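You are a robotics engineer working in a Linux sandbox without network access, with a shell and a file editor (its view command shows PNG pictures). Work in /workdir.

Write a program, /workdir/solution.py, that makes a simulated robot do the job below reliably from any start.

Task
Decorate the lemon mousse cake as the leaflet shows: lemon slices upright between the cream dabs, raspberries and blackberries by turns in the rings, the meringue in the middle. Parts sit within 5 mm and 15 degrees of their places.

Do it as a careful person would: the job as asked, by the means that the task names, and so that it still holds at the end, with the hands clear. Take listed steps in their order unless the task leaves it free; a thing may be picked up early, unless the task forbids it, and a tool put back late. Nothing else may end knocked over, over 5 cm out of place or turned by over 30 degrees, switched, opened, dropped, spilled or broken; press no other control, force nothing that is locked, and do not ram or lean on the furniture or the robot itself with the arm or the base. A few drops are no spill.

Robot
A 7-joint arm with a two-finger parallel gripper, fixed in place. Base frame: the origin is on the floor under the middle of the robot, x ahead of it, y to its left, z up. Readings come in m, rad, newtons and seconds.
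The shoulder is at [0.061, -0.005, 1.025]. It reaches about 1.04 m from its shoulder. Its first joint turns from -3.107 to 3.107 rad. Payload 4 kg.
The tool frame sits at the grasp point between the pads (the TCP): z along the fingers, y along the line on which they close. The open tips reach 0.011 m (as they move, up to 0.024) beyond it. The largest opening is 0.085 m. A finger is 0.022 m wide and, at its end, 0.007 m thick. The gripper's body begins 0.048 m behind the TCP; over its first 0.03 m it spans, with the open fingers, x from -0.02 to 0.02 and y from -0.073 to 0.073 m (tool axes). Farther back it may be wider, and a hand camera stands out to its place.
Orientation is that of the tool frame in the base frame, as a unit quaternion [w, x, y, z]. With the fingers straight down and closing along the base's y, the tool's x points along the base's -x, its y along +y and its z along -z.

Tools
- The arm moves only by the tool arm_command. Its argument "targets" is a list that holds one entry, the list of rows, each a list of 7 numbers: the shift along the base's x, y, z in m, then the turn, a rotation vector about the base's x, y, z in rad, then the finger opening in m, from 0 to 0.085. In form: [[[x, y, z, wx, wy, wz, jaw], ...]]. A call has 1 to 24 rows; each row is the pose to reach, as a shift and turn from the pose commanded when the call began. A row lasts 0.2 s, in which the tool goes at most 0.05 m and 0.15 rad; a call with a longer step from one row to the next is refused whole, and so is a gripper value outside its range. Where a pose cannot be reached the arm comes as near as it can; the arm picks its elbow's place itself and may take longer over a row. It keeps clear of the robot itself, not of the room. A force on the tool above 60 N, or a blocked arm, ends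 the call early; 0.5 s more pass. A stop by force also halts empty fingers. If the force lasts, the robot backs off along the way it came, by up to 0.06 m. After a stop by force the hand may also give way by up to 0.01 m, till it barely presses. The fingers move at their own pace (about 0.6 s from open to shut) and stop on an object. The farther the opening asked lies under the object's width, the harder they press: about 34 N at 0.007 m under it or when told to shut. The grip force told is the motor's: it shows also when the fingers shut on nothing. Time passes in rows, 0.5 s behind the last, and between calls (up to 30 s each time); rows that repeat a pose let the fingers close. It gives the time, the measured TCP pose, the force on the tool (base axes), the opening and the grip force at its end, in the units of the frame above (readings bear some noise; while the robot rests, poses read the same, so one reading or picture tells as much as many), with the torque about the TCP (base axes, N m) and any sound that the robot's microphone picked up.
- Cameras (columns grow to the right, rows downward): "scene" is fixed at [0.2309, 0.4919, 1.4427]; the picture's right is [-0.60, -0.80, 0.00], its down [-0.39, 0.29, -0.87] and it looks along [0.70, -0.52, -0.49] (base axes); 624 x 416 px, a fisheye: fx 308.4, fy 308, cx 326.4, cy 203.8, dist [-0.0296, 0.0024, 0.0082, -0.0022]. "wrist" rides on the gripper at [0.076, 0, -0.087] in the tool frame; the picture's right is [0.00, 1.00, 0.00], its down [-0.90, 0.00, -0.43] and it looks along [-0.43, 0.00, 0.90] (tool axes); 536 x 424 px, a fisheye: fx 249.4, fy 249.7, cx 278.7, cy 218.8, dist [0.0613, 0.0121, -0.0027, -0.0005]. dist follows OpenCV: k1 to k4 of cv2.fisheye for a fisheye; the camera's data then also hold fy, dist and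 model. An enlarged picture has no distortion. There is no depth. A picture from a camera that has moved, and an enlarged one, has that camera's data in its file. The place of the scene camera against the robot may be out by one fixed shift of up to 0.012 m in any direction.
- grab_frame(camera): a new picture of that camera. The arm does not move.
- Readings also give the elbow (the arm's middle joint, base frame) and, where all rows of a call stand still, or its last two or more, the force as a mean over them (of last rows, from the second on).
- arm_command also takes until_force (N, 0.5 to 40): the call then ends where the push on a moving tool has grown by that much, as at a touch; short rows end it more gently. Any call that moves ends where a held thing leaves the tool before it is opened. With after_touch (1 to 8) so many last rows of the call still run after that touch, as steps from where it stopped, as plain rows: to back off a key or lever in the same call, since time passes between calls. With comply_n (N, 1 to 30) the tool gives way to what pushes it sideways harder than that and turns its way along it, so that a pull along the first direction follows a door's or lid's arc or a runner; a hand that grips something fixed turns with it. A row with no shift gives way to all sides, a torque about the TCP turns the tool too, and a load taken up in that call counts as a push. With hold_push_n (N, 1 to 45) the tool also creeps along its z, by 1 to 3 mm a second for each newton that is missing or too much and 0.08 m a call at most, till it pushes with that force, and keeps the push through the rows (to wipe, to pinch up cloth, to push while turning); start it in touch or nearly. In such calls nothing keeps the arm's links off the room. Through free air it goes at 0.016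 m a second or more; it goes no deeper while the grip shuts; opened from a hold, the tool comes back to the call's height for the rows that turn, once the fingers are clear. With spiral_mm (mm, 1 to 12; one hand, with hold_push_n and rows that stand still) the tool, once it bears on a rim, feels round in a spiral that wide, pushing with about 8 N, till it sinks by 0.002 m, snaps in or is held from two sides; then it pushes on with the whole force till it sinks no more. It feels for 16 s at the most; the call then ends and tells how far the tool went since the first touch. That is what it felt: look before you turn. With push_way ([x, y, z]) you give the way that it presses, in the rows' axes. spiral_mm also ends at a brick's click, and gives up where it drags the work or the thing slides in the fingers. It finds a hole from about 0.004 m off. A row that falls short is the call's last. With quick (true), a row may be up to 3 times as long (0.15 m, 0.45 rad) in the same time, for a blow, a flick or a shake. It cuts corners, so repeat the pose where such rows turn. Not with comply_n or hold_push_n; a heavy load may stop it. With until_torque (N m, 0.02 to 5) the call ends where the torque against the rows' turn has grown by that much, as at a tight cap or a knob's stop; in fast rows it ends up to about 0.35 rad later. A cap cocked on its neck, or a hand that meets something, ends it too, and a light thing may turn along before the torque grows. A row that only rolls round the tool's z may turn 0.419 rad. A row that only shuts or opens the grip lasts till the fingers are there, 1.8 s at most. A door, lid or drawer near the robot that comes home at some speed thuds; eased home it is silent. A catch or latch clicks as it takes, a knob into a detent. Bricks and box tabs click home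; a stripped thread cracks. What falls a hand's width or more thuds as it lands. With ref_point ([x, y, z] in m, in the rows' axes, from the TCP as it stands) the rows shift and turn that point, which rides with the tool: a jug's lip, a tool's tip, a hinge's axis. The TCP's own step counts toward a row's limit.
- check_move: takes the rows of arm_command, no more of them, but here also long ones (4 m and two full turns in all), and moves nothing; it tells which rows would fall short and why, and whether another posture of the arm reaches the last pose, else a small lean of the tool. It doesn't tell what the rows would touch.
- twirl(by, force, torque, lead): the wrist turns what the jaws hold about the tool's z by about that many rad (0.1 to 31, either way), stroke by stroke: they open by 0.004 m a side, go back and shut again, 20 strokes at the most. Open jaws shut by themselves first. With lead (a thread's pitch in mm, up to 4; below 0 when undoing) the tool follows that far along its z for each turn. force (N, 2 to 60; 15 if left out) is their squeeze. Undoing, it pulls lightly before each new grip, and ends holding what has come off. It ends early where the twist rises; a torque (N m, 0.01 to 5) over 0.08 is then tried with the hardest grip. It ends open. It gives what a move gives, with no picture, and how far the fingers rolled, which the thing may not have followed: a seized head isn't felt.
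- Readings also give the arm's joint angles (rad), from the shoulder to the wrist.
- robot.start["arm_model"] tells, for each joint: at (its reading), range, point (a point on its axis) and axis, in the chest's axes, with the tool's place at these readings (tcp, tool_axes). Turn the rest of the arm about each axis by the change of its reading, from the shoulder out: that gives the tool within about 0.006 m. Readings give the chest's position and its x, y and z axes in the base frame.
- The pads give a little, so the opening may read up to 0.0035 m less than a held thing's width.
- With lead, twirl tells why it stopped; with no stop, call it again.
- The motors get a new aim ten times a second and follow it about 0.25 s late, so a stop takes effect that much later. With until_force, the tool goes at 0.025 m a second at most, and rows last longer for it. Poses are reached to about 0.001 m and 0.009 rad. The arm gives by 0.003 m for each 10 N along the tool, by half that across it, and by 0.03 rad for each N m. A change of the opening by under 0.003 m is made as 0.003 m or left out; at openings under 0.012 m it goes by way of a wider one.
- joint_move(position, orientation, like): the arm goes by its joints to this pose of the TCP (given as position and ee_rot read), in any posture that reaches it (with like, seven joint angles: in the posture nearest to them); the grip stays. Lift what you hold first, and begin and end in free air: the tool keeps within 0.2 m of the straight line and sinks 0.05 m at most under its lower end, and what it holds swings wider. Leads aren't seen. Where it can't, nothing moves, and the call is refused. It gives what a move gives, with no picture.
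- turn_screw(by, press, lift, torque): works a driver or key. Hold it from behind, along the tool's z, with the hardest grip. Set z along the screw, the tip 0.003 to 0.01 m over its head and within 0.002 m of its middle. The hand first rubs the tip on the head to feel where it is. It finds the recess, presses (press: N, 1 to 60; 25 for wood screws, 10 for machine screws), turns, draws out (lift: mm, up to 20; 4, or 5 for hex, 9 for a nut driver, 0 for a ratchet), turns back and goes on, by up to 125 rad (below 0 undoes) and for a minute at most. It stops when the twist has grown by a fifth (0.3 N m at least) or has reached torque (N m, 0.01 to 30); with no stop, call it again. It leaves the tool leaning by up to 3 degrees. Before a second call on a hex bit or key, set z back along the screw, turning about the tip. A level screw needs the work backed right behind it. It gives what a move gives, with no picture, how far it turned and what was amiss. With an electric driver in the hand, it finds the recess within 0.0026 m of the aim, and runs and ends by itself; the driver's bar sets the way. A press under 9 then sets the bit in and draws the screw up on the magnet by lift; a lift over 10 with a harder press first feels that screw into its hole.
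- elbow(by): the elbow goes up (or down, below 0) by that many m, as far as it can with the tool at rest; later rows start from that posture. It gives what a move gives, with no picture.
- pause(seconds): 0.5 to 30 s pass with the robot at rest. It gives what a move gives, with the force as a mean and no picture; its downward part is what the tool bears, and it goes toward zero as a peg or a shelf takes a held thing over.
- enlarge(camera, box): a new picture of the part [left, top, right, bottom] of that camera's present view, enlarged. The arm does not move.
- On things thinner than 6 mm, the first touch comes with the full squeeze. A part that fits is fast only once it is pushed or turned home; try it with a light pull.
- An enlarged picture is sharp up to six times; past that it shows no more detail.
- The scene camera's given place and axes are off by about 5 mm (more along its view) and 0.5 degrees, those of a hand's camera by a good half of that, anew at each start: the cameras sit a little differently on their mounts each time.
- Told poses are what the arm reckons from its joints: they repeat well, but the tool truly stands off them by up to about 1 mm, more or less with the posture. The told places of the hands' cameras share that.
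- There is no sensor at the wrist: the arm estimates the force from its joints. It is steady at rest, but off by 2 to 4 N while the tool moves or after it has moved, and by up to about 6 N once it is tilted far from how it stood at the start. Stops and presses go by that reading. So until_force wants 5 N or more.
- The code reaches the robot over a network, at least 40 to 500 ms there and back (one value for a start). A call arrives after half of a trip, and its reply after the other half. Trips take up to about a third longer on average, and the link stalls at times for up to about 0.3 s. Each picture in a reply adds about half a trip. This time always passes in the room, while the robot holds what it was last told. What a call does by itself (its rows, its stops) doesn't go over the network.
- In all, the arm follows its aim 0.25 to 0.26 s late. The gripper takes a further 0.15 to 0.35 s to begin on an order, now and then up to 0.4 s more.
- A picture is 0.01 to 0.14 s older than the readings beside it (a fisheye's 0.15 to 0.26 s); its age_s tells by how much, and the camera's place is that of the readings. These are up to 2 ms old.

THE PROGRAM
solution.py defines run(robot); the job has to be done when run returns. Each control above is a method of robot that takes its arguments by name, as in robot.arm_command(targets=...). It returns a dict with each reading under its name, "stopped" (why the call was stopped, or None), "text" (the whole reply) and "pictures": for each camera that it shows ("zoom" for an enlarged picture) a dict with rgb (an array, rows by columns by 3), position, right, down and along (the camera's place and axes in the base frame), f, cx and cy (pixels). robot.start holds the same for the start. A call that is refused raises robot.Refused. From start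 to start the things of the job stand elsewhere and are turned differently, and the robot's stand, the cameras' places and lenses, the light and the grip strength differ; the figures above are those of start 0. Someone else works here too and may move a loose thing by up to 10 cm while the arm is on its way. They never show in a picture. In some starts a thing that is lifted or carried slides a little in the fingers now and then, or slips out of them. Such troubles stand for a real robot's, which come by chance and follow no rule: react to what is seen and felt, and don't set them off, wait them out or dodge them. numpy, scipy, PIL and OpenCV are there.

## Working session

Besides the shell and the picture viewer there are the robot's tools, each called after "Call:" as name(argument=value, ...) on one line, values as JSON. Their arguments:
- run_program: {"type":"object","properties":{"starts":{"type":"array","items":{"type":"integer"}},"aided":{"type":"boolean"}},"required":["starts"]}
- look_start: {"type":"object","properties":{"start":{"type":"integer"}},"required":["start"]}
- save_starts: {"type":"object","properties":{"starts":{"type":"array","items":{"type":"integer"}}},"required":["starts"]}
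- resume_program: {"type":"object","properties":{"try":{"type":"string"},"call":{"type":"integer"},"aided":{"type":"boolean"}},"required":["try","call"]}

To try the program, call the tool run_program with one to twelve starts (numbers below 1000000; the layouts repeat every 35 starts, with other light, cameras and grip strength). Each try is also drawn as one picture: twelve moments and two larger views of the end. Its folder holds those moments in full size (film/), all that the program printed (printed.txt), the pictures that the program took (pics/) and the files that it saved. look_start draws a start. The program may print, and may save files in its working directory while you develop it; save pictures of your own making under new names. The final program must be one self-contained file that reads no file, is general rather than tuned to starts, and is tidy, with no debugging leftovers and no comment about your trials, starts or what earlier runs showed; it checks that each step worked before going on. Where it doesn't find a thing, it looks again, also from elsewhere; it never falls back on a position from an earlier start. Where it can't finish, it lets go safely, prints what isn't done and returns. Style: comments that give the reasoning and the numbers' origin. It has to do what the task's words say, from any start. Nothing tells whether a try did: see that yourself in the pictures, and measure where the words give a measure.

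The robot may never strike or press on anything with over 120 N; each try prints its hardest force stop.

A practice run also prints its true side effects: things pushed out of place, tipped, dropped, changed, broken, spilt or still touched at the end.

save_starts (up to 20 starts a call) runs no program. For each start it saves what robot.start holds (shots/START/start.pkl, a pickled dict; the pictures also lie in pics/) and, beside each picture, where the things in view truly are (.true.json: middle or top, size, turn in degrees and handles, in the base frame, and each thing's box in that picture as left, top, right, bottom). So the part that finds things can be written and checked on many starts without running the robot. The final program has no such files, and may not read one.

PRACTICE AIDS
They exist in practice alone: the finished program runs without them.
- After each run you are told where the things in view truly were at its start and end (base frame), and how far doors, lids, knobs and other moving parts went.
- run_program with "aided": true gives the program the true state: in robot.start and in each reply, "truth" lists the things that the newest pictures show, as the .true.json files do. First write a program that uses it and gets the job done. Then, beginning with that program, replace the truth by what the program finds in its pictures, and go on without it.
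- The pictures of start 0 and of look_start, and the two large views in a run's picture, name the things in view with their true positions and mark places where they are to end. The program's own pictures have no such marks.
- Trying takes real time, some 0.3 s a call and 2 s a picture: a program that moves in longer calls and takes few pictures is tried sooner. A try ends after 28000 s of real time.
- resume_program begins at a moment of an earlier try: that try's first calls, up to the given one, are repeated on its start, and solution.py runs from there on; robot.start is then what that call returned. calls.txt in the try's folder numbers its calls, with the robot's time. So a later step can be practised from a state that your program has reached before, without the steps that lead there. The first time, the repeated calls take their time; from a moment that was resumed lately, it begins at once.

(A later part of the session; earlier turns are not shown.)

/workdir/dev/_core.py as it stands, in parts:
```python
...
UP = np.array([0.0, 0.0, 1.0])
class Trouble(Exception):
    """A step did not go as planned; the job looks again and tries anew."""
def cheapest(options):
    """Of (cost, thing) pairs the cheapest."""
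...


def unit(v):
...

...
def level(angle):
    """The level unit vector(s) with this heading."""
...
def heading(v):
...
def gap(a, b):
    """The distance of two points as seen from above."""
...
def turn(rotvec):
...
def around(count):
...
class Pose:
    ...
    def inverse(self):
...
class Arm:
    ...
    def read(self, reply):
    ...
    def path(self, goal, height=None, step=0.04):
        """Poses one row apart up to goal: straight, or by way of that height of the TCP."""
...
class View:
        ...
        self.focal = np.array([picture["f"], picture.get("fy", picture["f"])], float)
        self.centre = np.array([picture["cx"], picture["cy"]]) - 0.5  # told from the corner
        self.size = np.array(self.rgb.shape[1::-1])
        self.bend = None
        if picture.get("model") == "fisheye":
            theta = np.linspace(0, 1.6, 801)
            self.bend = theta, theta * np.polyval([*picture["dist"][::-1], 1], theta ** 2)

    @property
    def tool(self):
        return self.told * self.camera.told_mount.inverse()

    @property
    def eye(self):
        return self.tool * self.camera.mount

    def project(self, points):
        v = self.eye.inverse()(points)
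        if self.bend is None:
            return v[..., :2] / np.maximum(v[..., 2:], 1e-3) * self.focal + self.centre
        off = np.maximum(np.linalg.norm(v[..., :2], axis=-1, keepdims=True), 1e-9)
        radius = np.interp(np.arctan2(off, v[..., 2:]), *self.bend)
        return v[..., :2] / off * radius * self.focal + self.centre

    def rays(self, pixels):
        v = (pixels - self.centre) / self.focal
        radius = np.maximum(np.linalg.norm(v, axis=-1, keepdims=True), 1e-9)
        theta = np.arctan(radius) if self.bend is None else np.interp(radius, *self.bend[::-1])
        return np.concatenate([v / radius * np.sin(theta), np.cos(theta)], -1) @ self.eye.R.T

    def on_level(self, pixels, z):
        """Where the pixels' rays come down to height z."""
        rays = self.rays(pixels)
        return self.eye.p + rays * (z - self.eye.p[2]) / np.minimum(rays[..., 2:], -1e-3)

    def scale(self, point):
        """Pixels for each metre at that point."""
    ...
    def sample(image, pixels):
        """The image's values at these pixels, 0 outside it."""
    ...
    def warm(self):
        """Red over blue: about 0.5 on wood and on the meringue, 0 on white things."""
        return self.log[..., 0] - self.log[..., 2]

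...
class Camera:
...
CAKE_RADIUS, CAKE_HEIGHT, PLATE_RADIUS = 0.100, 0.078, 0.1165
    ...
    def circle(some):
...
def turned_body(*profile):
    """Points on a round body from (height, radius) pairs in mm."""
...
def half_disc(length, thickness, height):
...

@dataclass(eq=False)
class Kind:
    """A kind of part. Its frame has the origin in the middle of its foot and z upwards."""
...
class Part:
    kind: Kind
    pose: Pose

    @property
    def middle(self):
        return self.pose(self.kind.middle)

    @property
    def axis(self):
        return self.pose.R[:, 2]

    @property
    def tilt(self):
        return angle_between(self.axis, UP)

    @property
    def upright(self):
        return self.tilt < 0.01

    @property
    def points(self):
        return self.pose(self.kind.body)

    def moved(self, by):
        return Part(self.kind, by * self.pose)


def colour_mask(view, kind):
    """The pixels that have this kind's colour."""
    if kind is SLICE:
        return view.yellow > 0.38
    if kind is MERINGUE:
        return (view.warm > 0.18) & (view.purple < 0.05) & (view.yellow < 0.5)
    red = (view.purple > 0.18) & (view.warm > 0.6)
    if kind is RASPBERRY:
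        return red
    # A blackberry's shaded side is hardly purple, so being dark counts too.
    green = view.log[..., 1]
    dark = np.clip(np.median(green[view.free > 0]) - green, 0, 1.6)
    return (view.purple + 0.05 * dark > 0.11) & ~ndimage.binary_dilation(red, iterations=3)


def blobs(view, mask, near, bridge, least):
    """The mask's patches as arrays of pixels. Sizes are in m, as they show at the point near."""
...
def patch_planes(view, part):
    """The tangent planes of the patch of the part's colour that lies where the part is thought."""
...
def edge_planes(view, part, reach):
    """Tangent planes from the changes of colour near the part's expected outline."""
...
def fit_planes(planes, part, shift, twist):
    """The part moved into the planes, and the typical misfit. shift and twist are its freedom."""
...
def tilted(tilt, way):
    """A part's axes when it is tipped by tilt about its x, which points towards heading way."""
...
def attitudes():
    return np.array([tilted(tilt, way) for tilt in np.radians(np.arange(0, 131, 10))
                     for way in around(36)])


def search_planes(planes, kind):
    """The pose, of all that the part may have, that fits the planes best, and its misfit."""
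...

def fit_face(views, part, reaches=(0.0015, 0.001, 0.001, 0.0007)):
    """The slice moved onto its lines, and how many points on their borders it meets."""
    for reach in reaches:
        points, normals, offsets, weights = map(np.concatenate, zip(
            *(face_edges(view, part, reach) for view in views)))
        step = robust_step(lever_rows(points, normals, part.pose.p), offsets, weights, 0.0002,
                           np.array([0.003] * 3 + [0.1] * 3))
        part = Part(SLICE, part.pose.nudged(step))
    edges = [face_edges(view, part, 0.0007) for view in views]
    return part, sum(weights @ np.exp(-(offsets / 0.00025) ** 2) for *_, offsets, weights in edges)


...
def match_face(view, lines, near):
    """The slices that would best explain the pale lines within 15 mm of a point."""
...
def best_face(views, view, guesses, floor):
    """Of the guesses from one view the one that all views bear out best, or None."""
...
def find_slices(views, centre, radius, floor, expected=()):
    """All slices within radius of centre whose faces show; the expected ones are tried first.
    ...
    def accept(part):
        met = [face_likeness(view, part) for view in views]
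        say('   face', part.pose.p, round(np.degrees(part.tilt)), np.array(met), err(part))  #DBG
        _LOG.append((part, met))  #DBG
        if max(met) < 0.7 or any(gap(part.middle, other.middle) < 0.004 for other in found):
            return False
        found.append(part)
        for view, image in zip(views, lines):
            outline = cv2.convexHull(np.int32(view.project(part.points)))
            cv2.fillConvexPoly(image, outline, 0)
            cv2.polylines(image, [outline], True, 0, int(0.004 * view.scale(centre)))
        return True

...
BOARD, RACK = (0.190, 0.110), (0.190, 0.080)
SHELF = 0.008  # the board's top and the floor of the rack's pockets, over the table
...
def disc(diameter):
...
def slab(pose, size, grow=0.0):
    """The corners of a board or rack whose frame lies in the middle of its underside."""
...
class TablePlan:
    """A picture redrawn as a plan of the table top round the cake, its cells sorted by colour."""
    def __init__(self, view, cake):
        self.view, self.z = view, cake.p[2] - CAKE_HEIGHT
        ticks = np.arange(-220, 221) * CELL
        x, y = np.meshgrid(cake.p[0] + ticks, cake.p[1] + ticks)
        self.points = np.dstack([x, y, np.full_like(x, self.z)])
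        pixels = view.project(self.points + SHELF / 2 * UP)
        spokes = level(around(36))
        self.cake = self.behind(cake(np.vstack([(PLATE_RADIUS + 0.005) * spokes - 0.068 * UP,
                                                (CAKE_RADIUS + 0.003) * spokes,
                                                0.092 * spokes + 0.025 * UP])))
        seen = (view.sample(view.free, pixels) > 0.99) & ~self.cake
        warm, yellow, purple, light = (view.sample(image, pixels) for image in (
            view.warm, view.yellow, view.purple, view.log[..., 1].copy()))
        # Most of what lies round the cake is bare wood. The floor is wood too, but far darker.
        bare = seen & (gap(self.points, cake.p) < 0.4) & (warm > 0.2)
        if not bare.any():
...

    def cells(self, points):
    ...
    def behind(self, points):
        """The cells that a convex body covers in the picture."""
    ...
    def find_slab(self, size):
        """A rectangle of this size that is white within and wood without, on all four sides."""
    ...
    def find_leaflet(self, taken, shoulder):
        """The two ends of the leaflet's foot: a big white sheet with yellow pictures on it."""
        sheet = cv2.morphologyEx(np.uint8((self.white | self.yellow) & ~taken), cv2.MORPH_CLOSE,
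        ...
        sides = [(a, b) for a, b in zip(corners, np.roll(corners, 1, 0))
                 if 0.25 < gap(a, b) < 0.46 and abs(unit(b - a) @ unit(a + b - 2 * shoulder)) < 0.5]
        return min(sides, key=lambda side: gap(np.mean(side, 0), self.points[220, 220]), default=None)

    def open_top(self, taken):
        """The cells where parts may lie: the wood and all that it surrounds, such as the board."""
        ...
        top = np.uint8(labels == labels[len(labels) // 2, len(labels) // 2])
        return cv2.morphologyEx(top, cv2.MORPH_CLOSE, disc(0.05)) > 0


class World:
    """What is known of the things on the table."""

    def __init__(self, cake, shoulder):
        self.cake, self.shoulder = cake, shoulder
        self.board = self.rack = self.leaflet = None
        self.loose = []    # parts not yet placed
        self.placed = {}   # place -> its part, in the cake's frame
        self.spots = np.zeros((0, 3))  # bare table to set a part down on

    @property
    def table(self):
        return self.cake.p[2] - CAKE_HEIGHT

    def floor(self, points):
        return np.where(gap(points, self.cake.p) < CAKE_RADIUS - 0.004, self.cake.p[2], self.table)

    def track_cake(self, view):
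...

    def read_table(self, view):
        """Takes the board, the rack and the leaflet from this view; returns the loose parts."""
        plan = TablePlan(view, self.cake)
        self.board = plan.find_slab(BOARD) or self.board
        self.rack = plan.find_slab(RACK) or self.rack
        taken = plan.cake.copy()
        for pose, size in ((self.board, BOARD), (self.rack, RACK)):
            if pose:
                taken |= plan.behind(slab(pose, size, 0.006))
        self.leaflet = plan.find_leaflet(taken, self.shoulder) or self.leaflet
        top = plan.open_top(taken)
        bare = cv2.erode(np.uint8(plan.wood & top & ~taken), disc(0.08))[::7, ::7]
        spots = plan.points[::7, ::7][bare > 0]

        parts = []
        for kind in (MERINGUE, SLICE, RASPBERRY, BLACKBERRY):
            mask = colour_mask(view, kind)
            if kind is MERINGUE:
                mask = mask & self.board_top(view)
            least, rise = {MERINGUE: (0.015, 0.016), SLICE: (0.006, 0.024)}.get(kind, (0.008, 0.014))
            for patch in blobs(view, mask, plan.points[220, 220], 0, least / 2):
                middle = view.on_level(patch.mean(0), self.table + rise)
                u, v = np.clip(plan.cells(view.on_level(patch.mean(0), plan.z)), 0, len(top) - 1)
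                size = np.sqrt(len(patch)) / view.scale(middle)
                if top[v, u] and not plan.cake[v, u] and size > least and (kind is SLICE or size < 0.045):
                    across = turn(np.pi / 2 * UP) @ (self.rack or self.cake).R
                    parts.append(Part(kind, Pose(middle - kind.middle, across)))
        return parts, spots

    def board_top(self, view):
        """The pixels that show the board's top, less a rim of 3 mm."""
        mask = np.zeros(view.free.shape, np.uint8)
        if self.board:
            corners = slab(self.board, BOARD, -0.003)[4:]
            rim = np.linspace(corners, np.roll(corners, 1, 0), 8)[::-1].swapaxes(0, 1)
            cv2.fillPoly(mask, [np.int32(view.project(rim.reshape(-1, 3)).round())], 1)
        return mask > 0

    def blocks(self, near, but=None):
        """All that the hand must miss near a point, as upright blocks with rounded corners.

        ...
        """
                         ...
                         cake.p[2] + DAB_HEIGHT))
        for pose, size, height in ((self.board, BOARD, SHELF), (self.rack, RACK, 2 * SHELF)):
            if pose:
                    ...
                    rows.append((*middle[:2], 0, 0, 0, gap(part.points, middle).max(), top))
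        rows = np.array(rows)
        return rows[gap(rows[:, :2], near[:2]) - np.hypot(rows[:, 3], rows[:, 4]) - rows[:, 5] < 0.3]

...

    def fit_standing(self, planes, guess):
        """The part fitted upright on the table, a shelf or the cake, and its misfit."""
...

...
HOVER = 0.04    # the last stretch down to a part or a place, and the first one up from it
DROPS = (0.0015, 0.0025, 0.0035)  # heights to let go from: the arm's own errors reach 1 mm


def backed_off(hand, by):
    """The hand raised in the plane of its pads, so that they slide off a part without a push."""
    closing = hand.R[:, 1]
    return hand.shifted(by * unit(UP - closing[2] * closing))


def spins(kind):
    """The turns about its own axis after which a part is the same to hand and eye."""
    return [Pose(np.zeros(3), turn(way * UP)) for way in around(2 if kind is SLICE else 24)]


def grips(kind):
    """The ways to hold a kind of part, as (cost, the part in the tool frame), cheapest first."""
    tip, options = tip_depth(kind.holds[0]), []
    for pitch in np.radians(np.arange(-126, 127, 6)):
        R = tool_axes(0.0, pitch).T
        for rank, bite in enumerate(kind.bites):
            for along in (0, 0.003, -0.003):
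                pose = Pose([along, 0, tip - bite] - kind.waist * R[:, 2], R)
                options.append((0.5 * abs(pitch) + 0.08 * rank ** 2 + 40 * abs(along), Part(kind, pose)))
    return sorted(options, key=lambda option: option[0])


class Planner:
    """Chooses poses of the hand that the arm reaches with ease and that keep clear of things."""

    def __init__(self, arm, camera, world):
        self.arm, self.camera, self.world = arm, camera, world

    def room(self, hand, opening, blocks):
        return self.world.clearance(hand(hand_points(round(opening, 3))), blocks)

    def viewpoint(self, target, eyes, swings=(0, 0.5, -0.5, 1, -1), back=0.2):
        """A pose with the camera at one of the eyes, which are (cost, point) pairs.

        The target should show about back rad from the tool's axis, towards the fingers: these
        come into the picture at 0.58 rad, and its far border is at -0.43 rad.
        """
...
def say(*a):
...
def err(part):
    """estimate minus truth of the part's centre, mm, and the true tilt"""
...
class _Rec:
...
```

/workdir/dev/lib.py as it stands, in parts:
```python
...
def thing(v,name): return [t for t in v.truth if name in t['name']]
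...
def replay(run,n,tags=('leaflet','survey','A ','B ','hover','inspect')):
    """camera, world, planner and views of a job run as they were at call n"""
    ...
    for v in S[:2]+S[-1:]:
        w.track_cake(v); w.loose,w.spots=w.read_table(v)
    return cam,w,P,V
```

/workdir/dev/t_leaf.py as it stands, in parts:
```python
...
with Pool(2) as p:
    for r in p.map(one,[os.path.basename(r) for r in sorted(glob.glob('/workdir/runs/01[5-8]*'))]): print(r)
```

View /workdir/dev/a.png

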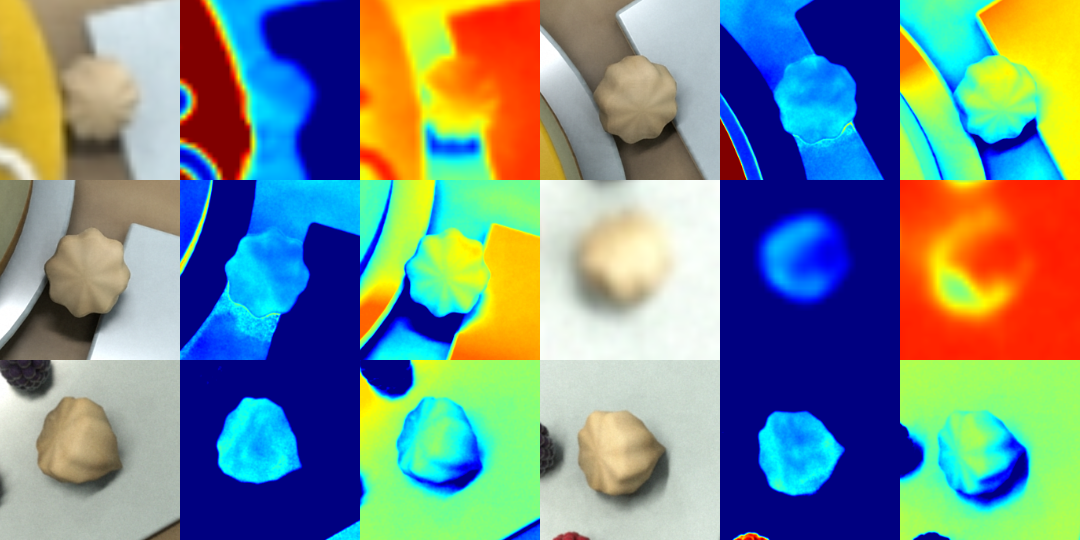

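```bash
cd /workdir/dev && cp -r src src_018 && python - <<'E'
p='src/60_parts.py'; s=open(p).read()
a=s.index("@dataclass(eq=False)\nclass Kind:"); b=s.index("@dataclass(eq=False)\nclass Part:")
s=s[:a]+'''DROPS = (0.0015, 0.0025, 0.0035)  # heights to let go from: the arm's own errors reach 1 mm


@dataclass(eq=False)
class Grip:
    """A way to close the fingers on a part. The openings follow from its width there."""
    width: float
    waist: float  # the height on the part's axis at which the pads bear
    bites: tuple  # how far the tips may reach past that point, best first
    holds: tuple  # how far under the width to ask for, in turn, until the part is felt
    alongs: tuple = (0, 0.003, -0.003)  # how far from the pads' middle the point may lie
    turns: tuple = ((0, 0, 0),)  # turns of the part that bring the closing line to y
    drops: tuple = DROPS
    cost: float = 0.0

    @property
    def wide(self):
        """To go round the part: it is measured to 2 mm, and the arm strays by 1 mm."""
        return self.width + 0.0105

    @property
    def free(self):
        """To let go: the fingers stop up to 1 mm off, and the pads spring back."""
        return self.width + (0.0065 if self.width > 0.01 else 0.009)

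    @property
    def near(self):
        """Just clear of it. Changes under 3 mm and openings under 12 mm are not made as asked."""
        return max(self.width + 0.003, 0.016)


@dataclass(eq=False)
class Kind:
    """A kind of part. Its frame has the origin in the middle of its foot and z upwards."""
    name: str
    body: np.ndarray  # points whose hull is its outline
    grips: tuple

    @property
    def middle(self):
        return 0.45 * self.body[:, 2].max() * UP


def mm(*lengths):
    return tuple(length / 1000 for length in lengths)


# The shapes were measured in hand-camera pictures from several sides. The pads bear on the
# widest part of the round things, and on a slice above the rack's pockets and the cream.
BERRY = turned_body((30, 8.3), (80, 9), (200, 9.6), (350, 9.8), (500, 9.6), (650, 9), (800, 7.7),
                    (920, 5.4), (990, 3.7))  # heights in thousandths of the whole
GENTLY = mm(0.1, 0.2, 0.3, 0.3, 0.4, 0.4, 0.5, 0.5, 0.6, 0.6)  # 1 mm under gives 20 N
FIRMLY = mm(0.4, 0.6, 0.7, 0.8, 0.9, 1.0, 1.2, 1.4)
RASPBERRY = Kind("raspberry", BERRY * [1, 1, 0.021], (Grip(0.0196, 0.008, mm(3, 2, 1), GENTLY),))
BLACKBERRY = Kind("blackberry", BERRY * [1, 1, 0.025], (Grip(0.0196, 0.009, mm(3, 2, 1), GENTLY),))
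MERINGUE = Kind("meringue", turned_body((0, 14.2), (3, 15.1), (9, 15.2), (20, 10.3), (32, 0.6)),
                (Grip(0.0302, 0.008, mm(1.5, 0.5), FIRMLY),))
QUARTER = np.pi / 2
SLICE = Kind("lemon slice", half_disc(0.050, 0.005, 0.025), (
    Grip(0.005, 0.019, mm(5, 3), mm(0.4, 0.4, 0.6, 0.8, 0.8)),  # by its faces
    # One that lies flat is taken by its two ends with the pads' corners, and tipped upright.
    # The pads then reach 12 mm and more below its foot, so it has to fall that far.
    Grip(0.050, 0.0005, mm(4, 2, 1), FIRMLY, mm(0, 6, -6, 9.6, -9.6), ((0, 0, QUARTER),),
         DROPS + mm(7, 10, 12, 14, 16), cost=0.5),
    # If its ends cannot be got at, it is first moved elsewhere by its foot and its top.
    Grip(0.025, 0.0125, mm(4, 2, 1), FIRMLY, mm(0, 6, -6),
         ((QUARTER, 0, 0), (-QUARTER, 0, 0)), cost=0.5)))


'''+s[b:]
s=s.replace('''    pose: Pose

    @property
    def middle(self):
        return self.pose(self.kind.middle)
''','''    pose: Pose
    grip: Grip = None  # if it is held

    @property
    def middle(self):
        return self.pose(self.kind.middle)
''')
s=s.replace("np.arange(0, 131, 10)","np.arange(0, 151, 10)")
open(p,'w').write(s)

p='src/65_faces.py'; s=open(p).read()
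s=s.replace('''def fit_face(views, part, reaches=(0.0015, 0.001, 0.001, 0.0007)):
    """The slice moved onto its lines, and how many points on their borders it meets."""
    for reach in reaches:''','''def fit_face(views, part, shift=(0.003,) * 3, twist=(0.1,) * 3):
    """The slice moved onto its lines, and how many points on their borders it meets."""
    for reach in (0.0015, 0.001, 0.001, 0.0007):''')
s=s.replace("np.array([0.003] * 3 + [0.1] * 3))","np.r_[shift, twist])")
a=s.index("    for view, image in zip(views, lines):\n        scale = view.scale(centre)")
s=s[:a]+'''    rim = centre + radius * level(around(24))
    unsearched = [cv2.fillConvexPoly(np.zeros_like(view.free), np.int32(view.project(rim)), 1)
                  for view in views]
    for _ in range(10):
        peaks = [cv2.minMaxLoc(cv2.GaussianBlur(image, (0, 0), 0.006 * view.scale(centre)) * mask)
                 for view, image, mask in zip(views, lines, unsearched)]
        k = np.argmax([peak[1] for peak in peaks])
        view, density, pixel = views[k], peaks[k][1], peaks[k][3]
        if density < 0.015:  # a face gives 0.03 to 0.08
            break
        guesses = match_face(view, lines[k], view.on_level(np.array(pixel), centre[2]))
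        part = best_face(views, view, guesses, floor)
        if not (part and accept(part)):
            cv2.circle(unsearched[k], pixel, int(0.015 * view.scale(centre)), 0, -1)
    return found

'''
s=s.replace("any(gap(part.middle, other.middle) < 0.004 for other in found)","any(apart(part, other) < 0.0045 for other in found)")
open(p,'w').write(s)
p='src/60_parts.py'; s=open(p).read()
s=s.replace('''def colour_mask(view, kind):''','''def apart(a, b):
    return np.linalg.norm(a.middle - b.middle)


def colour_mask(view, kind):''')
open(p,'w').write(s)

p='src/70_table.py'; s=open(p).read()
s=s.replace('''        """The two ends of the leaflet's foot: a big white sheet with yellow pictures on it."""''','''        """The foot of a big white sheet with yellow pictures: its middle, with y to the back."""''')
s=s.replace('''                 if 0.25 < gap(a, b) < 0.46 and abs(unit(b - a) @ unit(a + b - 2 * shoulder)) < 0.5]
        return min(sides, key=lambda side: gap(np.mean(side, 0), self.points[220, 220]), default=None)
''','''                 if 0.3 < gap(a, b) < 0.46 and abs(unit(b - a) @ unit(a + b - 2 * shoulder)) < 0.5]
        return cheapest((gap((a + b) / 2, self.middle), Pose((a + b) / 2, turn(
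            heading((b - a) * np.cross(b - a, a - shoulder)[2]) * UP))) for a, b in sides)[1]
''')
s=s.replace("self.view, self.z = view, cake.p[2] - CAKE_HEIGHT\n","self.view, self.z = view, cake.p[2] - CAKE_HEIGHT\n        self.middle = cake.p - CAKE_HEIGHT * UP\n")
s=s.replace('''        return cv2.morphologyEx(top, cv2.MORPH_CLOSE, disc(0.05)) > 0
''','''        return ndimage.binary_fill_holes(cv2.morphologyEx(top, cv2.MORPH_CLOSE, disc(0.05)))
''')
a=s.index("class World:"); b=s.index("    @property\n    def table(self):")
s=s[:a]+'''class World:
    """What is known of the things on the table."""

    def __init__(self, cake, shoulder):
        self.cake, self.shoulder = cake, shoulder
        self.board = self.rack = self.leaflet = None
        self.loose = []   # the parts seen from above that are not yet placed
        self.strays = []  # the parts found on the cake that are not at a place
        self.placed = []  # the places that are filled, as parts in the cake's frame
        self.spots = np.zeros((0, 3))  # bare table to set a part down on

'''+s[b:]
s=s.replace('''    def floor(self, points):
        return np.where(gap(points, self.cake.p) < CAKE_RADIUS - 0.004, self.cake.p[2], self.table)
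''','''    @property
    def decoration(self):
        return [place.moved(self.cake) for place in self.placed]

    def floor(self, points):
        return np.where(gap(points, self.cake.p) < CAKE_RADIUS - 0.004, self.cake.p[2], self.table)

    def on_cake(self, part):
        return part.middle[2] > self.cake.p[2]

    def is_placed(self, part):
        return any(part.kind is other.kind and apart(part, other) < 0.012
                   for other in self.decoration)

    def forget(self, part):
        """Takes the part, and rougher guesses at it, off the lists."""
        for parts in (self.loose, self.strays):
            parts[:] = [other for other in parts
                        if other.kind is not part.kind or apart(part, other) > 0.016]
''')
a=s.index("    def read_table(self, view):"); b=s.index("    def board_top(self, view):")
s=s[:a]+'''    def read_table(self, view):
        """Takes the board, the rack, the leaflet, the loose parts and bare spots from a view."""
        plan = TablePlan(view, self.cake)
        self.board = plan.find_slab(BOARD) or self.board
        self.rack = plan.find_slab(RACK) or self.rack
        taken = plan.cake.copy()
        for pose, size in ((self.board, BOARD), (self.rack, RACK)):
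            if pose:
                taken |= plan.behind(slab(pose, size, 0.006))
        self.leaflet = plan.find_leaflet(taken, self.shoulder) or self.leaflet
        top = plan.open_top(taken)
        if self.leaflet:  # the parts in its pictures are not to be had
            x, y, _ = self.leaflet.inverse()(plan.points).T.swapaxes(1, 2)
            top &= (y < 0) | (np.abs(x) > 0.21 + y)
        bare = cv2.erode(np.uint8(plan.wood & top & ~taken), disc(0.08))[::7, ::7]
        self.spots = plan.points[::7, ::7][bare > 0]

        self.loose = []
        # From straight above, a standing slice shows little more than 6 mm by 6 mm of colour.
        for kind, least, most in ((MERINGUE, 0.015, 0.045), (SLICE, 0.006, 0.07),
                                  (RASPBERRY, 0.008, 0.045), (BLACKBERRY, 0.008, 0.045)):
            mask = colour_mask(view, kind)
            if kind is MERINGUE:  # it has the colour of the wood
                mask = mask & self.board_top(view)
            for patch in blobs(view, mask, plan.middle, 0, least / 2):
                part = self.guess(view, patch, kind)
                u, v = np.clip(plan.cells(view.on_level(patch.mean(0), plan.z)), 0, len(top) - 1)
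                if (top[v, u] and least < np.sqrt(len(patch)) / view.scale(part.middle) < most
                        and not (kind is SLICE and plan.cake[v, u]) and not self.is_placed(part)):
                    self.loose.append(part)

    def guess(self, view, patch, kind):
        """A rough pose for the part that a patch shows: upright, along the patch's length."""
        points = view.on_level(patch, self.cake.p[2] + 0.012)
        if gap(points.mean(0), self.cake.p) > CAKE_RADIUS:
            points = view.on_level(patch, self.table + SHELF / 2 + kind.middle[2])
        length = np.linalg.eigh(np.cov(points.T))[1][:, 2]
        return Part(kind, Pose(points.mean(0) - kind.middle, turn(heading(length) * UP)))

    def changes(self, before, after, kind):
        """Guesses at a part wherever two views from about the same place differ."""
        if np.linalg.norm(before.eye.p - after.eye.p) > 0.01:
            return []
        v, u = np.indices(after.free.shape)
        pixels = before.project(after.on_level(np.dstack([u, v]), self.table + CAKE_HEIGHT / 2))
        old = before.sample(before.log, pixels)
        new = after.log - np.median((after.log - old)[after.free > 0], 0)
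        # The views match to a pixel, and their grain stays under 0.08.
        near = np.ones((3, 3))
        change = np.maximum(new - cv2.dilate(old, near), cv2.erode(old, near) - new).max(2)
        mask = (change > 0.1) & (before.sample(before.free, pixels) > 0.99)
        return [self.guess(after, patch, kind)
                for patch in blobs(after, mask, self.cake.p, 0.012, 0.007)]

'''+s[b:]
s=s.replace("def blocks(self, near, but=None):","def blocks(self, near):")
a=s.index("        for pose, size, height in ((self.board, BOARD, SHELF)"); b=s.index("        rows = np.array(rows)\n")
s=s[:a]+'''        for pose, size in ((self.board, BOARD), (self.rack, RACK)):
            if pose:
                rows.append((*pose.p[:2], heading(pose.R[:, 0]), size[0] / 2, size[1] / 2, 0,
                             table + SHELF))
        for x in (np.arange(6) - 2.5) * 0.031 if self.rack else ():  # its pockets, 13 by 58 mm
            rows.append((*self.rack(x * level(0.0))[:2], heading(self.rack.R[:, 0]), 0.006, 0.028,
                         0.002, table + 2 * SHELF))
        # The leaflet, 0.42 m wide, leans back by 1 in 2 up to 0.27 m: here a flight of steps.
        for front in np.arange(0, 0.13, 0.02) if self.leaflet else ():
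            rows.append((*self.leaflet(np.array([0, (front + 0.2) / 2, 0]))[:2],
                         heading(self.leaflet.R[:, 0]), 0.23, (0.2 - front) / 2, 0.003,
                         table + 2 * front + 0.04))
        for part in self.loose + self.strays + self.decoration:
            top, middle = part.points[:, 2].max(), part.middle
            if part.kind is SLICE:
                (x, y), size, angle = cv2.minAreaRect(np.float32(part.points[:, :2]))
                rows.append((x, y, np.radians(angle), size[0] / 2, size[1] / 2, 0, top))
            else:
                rows.append((*middle[:2], 0, 0, 0, gap(part.points, middle).max(), top))
'''+s[b:]
a=s.index("    def fit_standing(self, planes, guess):")
s=s[:a]+'''    def stood(self, part):
        """The part upright on the table, a shelf or the cake, or None if it is far from that.

        Two views tell a height to 2 mm and a berry's lean to 0.09 rad; the tops are 8 mm apart.
        """
        foot = part.middle - part.kind.middle
        rise = min(np.array([self.table, self.table + SHELF, self.cake.p[2]]) - foot[2], key=abs)
        if abs(rise) < (0.006 if self.on_cake(part) else 0.004) and part.tilt < 0.2:
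            return Part(part.kind, Pose(foot + rise * UP, turn(heading(part.pose.R[:, 0]) * UP)))
        return None

    def slices(self, views, centre, radius, expected=()):
        """The slices round a point, from the lines on their faces."""
        found = find_slices(views, centre, radius, self.floor, expected)
        for k, part in enumerate(found):
            if part.tilt < 0.12 and (stood := self.stood(part)):
                found[k], _ = fit_face(views, stood, (0.003, 0.003, 0), (0, 0, 0.1))
            say('slice', found[k].pose.p, 'tilt', round(np.degrees(part.tilt)), found[k].upright, err(found[k]))  #DBG
        return found

    def locate(self, guess, views):
        """The pose of the round part near this guess, from its outlines in two views."""
        kind, part = guess.kind, guess
        if kind is MERINGUE:  # only its edges tell it from wood and glare
            for reach, twist in ((0.008, 0), (0.006, 0.2), (0.003, 0.2), (0.002, 0.2)):
                planes = np.vstack([edge_planes(view, part, reach) for view in views])
                part, misfit = (search_planes(planes, kind) if twist
                                else fit_planes(planes, part, [0.01] * 3, [0] * 3))
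        else:
            planes = np.vstack([patch_planes(view, guess) for view in views])
            part, misfit = search_planes(planes, kind)
        if stood := self.stood(part):
            part, misfit = fit_planes(planes, stood, [0.01, 0.01, 0], [0, 0, 0])
        say('locate', kind.name, part.pose.p, 'tilt', round(np.degrees(part.tilt)), 'misfit', misfit * 1e3, len(planes), err(part))  #DBG
        if len(planes) < 30 or misfit > 0.0012:
            raise Trouble(f"what lies there has not the shape of a {kind.name}")
        # Of its like turns, take the one with a level x.
        return Part(kind, Pose(part.pose.p, tilted(part.tilt, heading(part.axis) + np.pi / 2)))

'''
open(p,'w').write(s)
E
sed -i 's/w.loose,w.spots=w.read_table(v)/w.read_table(v)/' lib.py
cat > t_mer.py <<'E'
from lib import *
import _core
from multiprocessing import Pool
def one(run):
    cam,w,P,V=replay(run,20,('leaflet','survey','A mer','B mer')); out=[]
    A=[v for v in V if v.tag=='A meringue']; B=[v for v in V if v.tag=='B meringue']
    for a,b in zip(A,B):
        _core._Rec.truth=b.truth; _core._OUT.clear(); T=thing(b,'meringue')
        if not T: continue
        g=Part(MERINGUE,Pose(T[0]['centre']-MERINGUE.middle+[0.002,-0.002,-0.003],np.eye(3)))
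        with suppress(Trouble): w.locate(g,[a,b])
        out.append(run+_core._OUT[-1][44:])
    return out
with Pool(2) as p:
    for r in p.imap(one,[os.path.basename(r) for r in sorted(glob.glob('/workdir/runs/01[5-8]*')) if '017_start8' not in r]): print('\n'.join(r))
E
OMP_NUM_THREADS=1 python t_mer.py
```

```text
015_start0 tilt 0 misfit 0.6367 97 err [ 1.2 -1.1  0.1] t0
015_start1 tilt 0 misfit 0.6339 98 err [-0.8 -0.6  0.6] t0
016_start10 tilt 149 misfit 0.6323 104 err [  5.4   1.1 -17.1] t0
016_start17 tilt 0 misfit 0.6209 99 err [0.6 0.3 0.3] t0
016_start2 tilt 0 misfit 0.6568 98 err [-0.8 -0.7  0.4] t0
016_start2 tilt 0 misfit 0.6166 102 err [ 0.2 -0.2  0.4] t0
016_start2 tilt 21 misfit 0.6039 106 err [-0.9  2.8  1. ] t0
016_start2588] tilt 0 misfit 0.6146 98 err [-0.9  0.5  0.8] t0
016_start4 tilt 0 misfit 0.6273 102 err [-0.4  0.2  0.6] t0
016_start9 tilt 149 misfit 0.6123 98 err [  4.9  -0.5 -16.4] t0
017_start11 tilt 0 misfit 0.5882 100 err [0.8 0.2 1. ] t0
017_start11 tilt 0 misfit 0.6049 100 err [ 0.4 -0.6  1. ] t0
017_start5 tilt 149 misfit 0.6065 100 err [  4.9  -1.6 -16.7] t0
017_start5 tilt 141 misfit 0.6243 96 err [ 2.1 -0.8 -1.7] t141
017_start6 tilt 0 misfit 0.614 97 err [-0.3  0.4  0.5] t0
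017_start6 tilt 131 misfit 0.5217 102 err [-0.1 -0.5 -2.8] t124
018_start10 tilt 0 misfit 0.651 101 err [ 0.4 -0.3  1.2] t0
018_start12 tilt 0 misfit 0.621 101 err [0.7 0.7 0.7] t0
018_start13 tilt 0 misfit 0.6147 101 err [-2.9  0.4  0.1] t0
018_start14 tilt 0 misfit 0.6213 99 err [0.1 0.3 0.7] t0
018_start15 tilt 0 misfit 0.6066 101 err [-0.1  0.2  1.1] t0
018_start16 tilt 146 misfit 0.6085 100 err [  1.9   4.2 -16.7] t0
018_start18 tilt 0 misfit 0.6147 100 err [-0.5  0.2  0.3] t0
018_start19 tilt 0 misfit 0.6395 98 err [ 0.4 -0.1  0.8] t0
018_start25 tilt 147 misfit 0.6166 101 err [  0.7  -4.7 -16.5] t0
018_start3 tilt 0 misfit 0.68 100 err [0.4 0.9 0.6] t0
018_start797] tilt 26 misfit 0.6195 100 err [-5.9 -0.2  0.1] t0
018_start7 tilt 17 misfit 0.5829 102 err [-3.7  0.4 -0.5] t0
018_start8 tilt 0 misfit 0.6223 100 err [-0.6 -0.5  0.4] t0
```

```bash
cd /workdir/dev && ls -la src && wc -l src/*.py && cat build.sh && cat src/00*.py src/10*.py
```

```text
total 116
drwxr-xr-x 2 agent agent  4096 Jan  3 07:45 .
drwxr-xr-x 4 agent agent  4096 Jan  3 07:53 ..
-rw-r--r-- 1 agent agent  2117 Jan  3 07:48 10_base.py
-rw-r--r-- 1 agent agent  9011 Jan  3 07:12 20_arm.py
-rw-r--r-- 1 agent agent  5739 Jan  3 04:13 30_view.py
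-rw-r--r-- 1 agent agent  3096 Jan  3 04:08 40_edges.py
-rw-r--r-- 1 agent agent  7170 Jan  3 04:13 50_cake.py
-rw-r--r-- 1 agent agent  9533 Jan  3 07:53 60_parts.py
-rw-r--r-- 1 agent agent  8275 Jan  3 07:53 65_faces.py
-rw-r--r-- 1 agent agent 17243 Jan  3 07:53 70_table.py
-rw-r--r-- 1 agent agent  8543 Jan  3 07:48 80_plan.py
-rw-r--r-- 1 agent agent 13438 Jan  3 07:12 90_job.py
   89 src/10_base.py
  184 src/20_arm.py
  126 src/30_view.py
   64 src/40_edges.py
  137 src/50_cake.py
  228 src/60_parts.py
  166 src/65_faces.py
  315 src/70_table.py
  159 src/80_plan.py
  274 src/90_job.py
 1742 total
#!/bin/bash
# build.sh extra... : concatenates the sources, the extra files and the harness into solution.py
cd /workdir/dev; cat src/*.py "$@" harness.py > ../solution.py; python -c "import ast;ast.parse(open('/workdir/solution.py').read())"
from contextlib import suppress
from dataclasses import dataclass
from functools import cached_property, lru_cache

import cv2
import numpy as np
from scipy import ndimage
from scipy.spatial.transform import Rotation

UP = np.array([0.0, 0.0, 1.0])


class Trouble(Exception):
    """A step did not go as planned; the job looks again and tries anew."""


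def cheapest(options):
    """Of (cost, thing) pairs the cheapest."""
    return min(options, key=lambda option: option[0], default=(np.inf, None))


def unit(v):
    return v / np.linalg.norm(v, axis=-1, keepdims=True)


def wrap(angle):
    return (angle + np.pi) % (2 * np.pi) - np.pi


def level(angle):
    """The level unit vector(s) with this heading."""
    return np.stack([np.cos(angle), np.sin(angle), np.zeros_like(angle, float)], -1)


def heading(v):
    return np.arctan2(v[..., 1], v[..., 0])


def gap(a, b):
    """The distance of two points as seen from above."""
    return np.linalg.norm((a - b)[..., :2], axis=-1)


def angle_between(a, b):
    return np.arccos(np.clip(a @ b, -1, 1))


def turn(rotvec):
    return Rotation.from_rotvec(rotvec).as_matrix()


def rotvec(matrix):
    return Rotation.from_matrix(matrix).as_rotvec()


def around(count):
    return np.arange(count) * 2 * np.pi / count


def tool_axes(psi, pitch=0.0):
    """Fingers down, camera towards heading psi; pitch swings the tips towards the camera."""
    ahead = level(psi)
    x = np.cos(pitch) * ahead + np.sin(pitch) * UP
    z = np.sin(pitch) * ahead - np.cos(pitch) * UP
    return np.column_stack([x, np.cross(z, x), z])


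@dataclass
class Pose:
    p: np.ndarray
    R: np.ndarray

    def __call__(self, points):
        return points @ self.R.T + self.p

    def __mul__(self, other):
        return Pose(self(other.p), self.R @ other.R)

    def inverse(self):
        return Pose(-self.R.T @ self.p, self.R.T)

    def shifted(self, by):
        return Pose(self.p + by, self.R)

    def nudged(self, step):
        """Shifted by step[:3] and turned about its own origin by step[3:]."""
        return Pose(self.p + step[:3], turn(step[3:]) @ self.R)

cat: 'src/00*.py': No such file or directory
```

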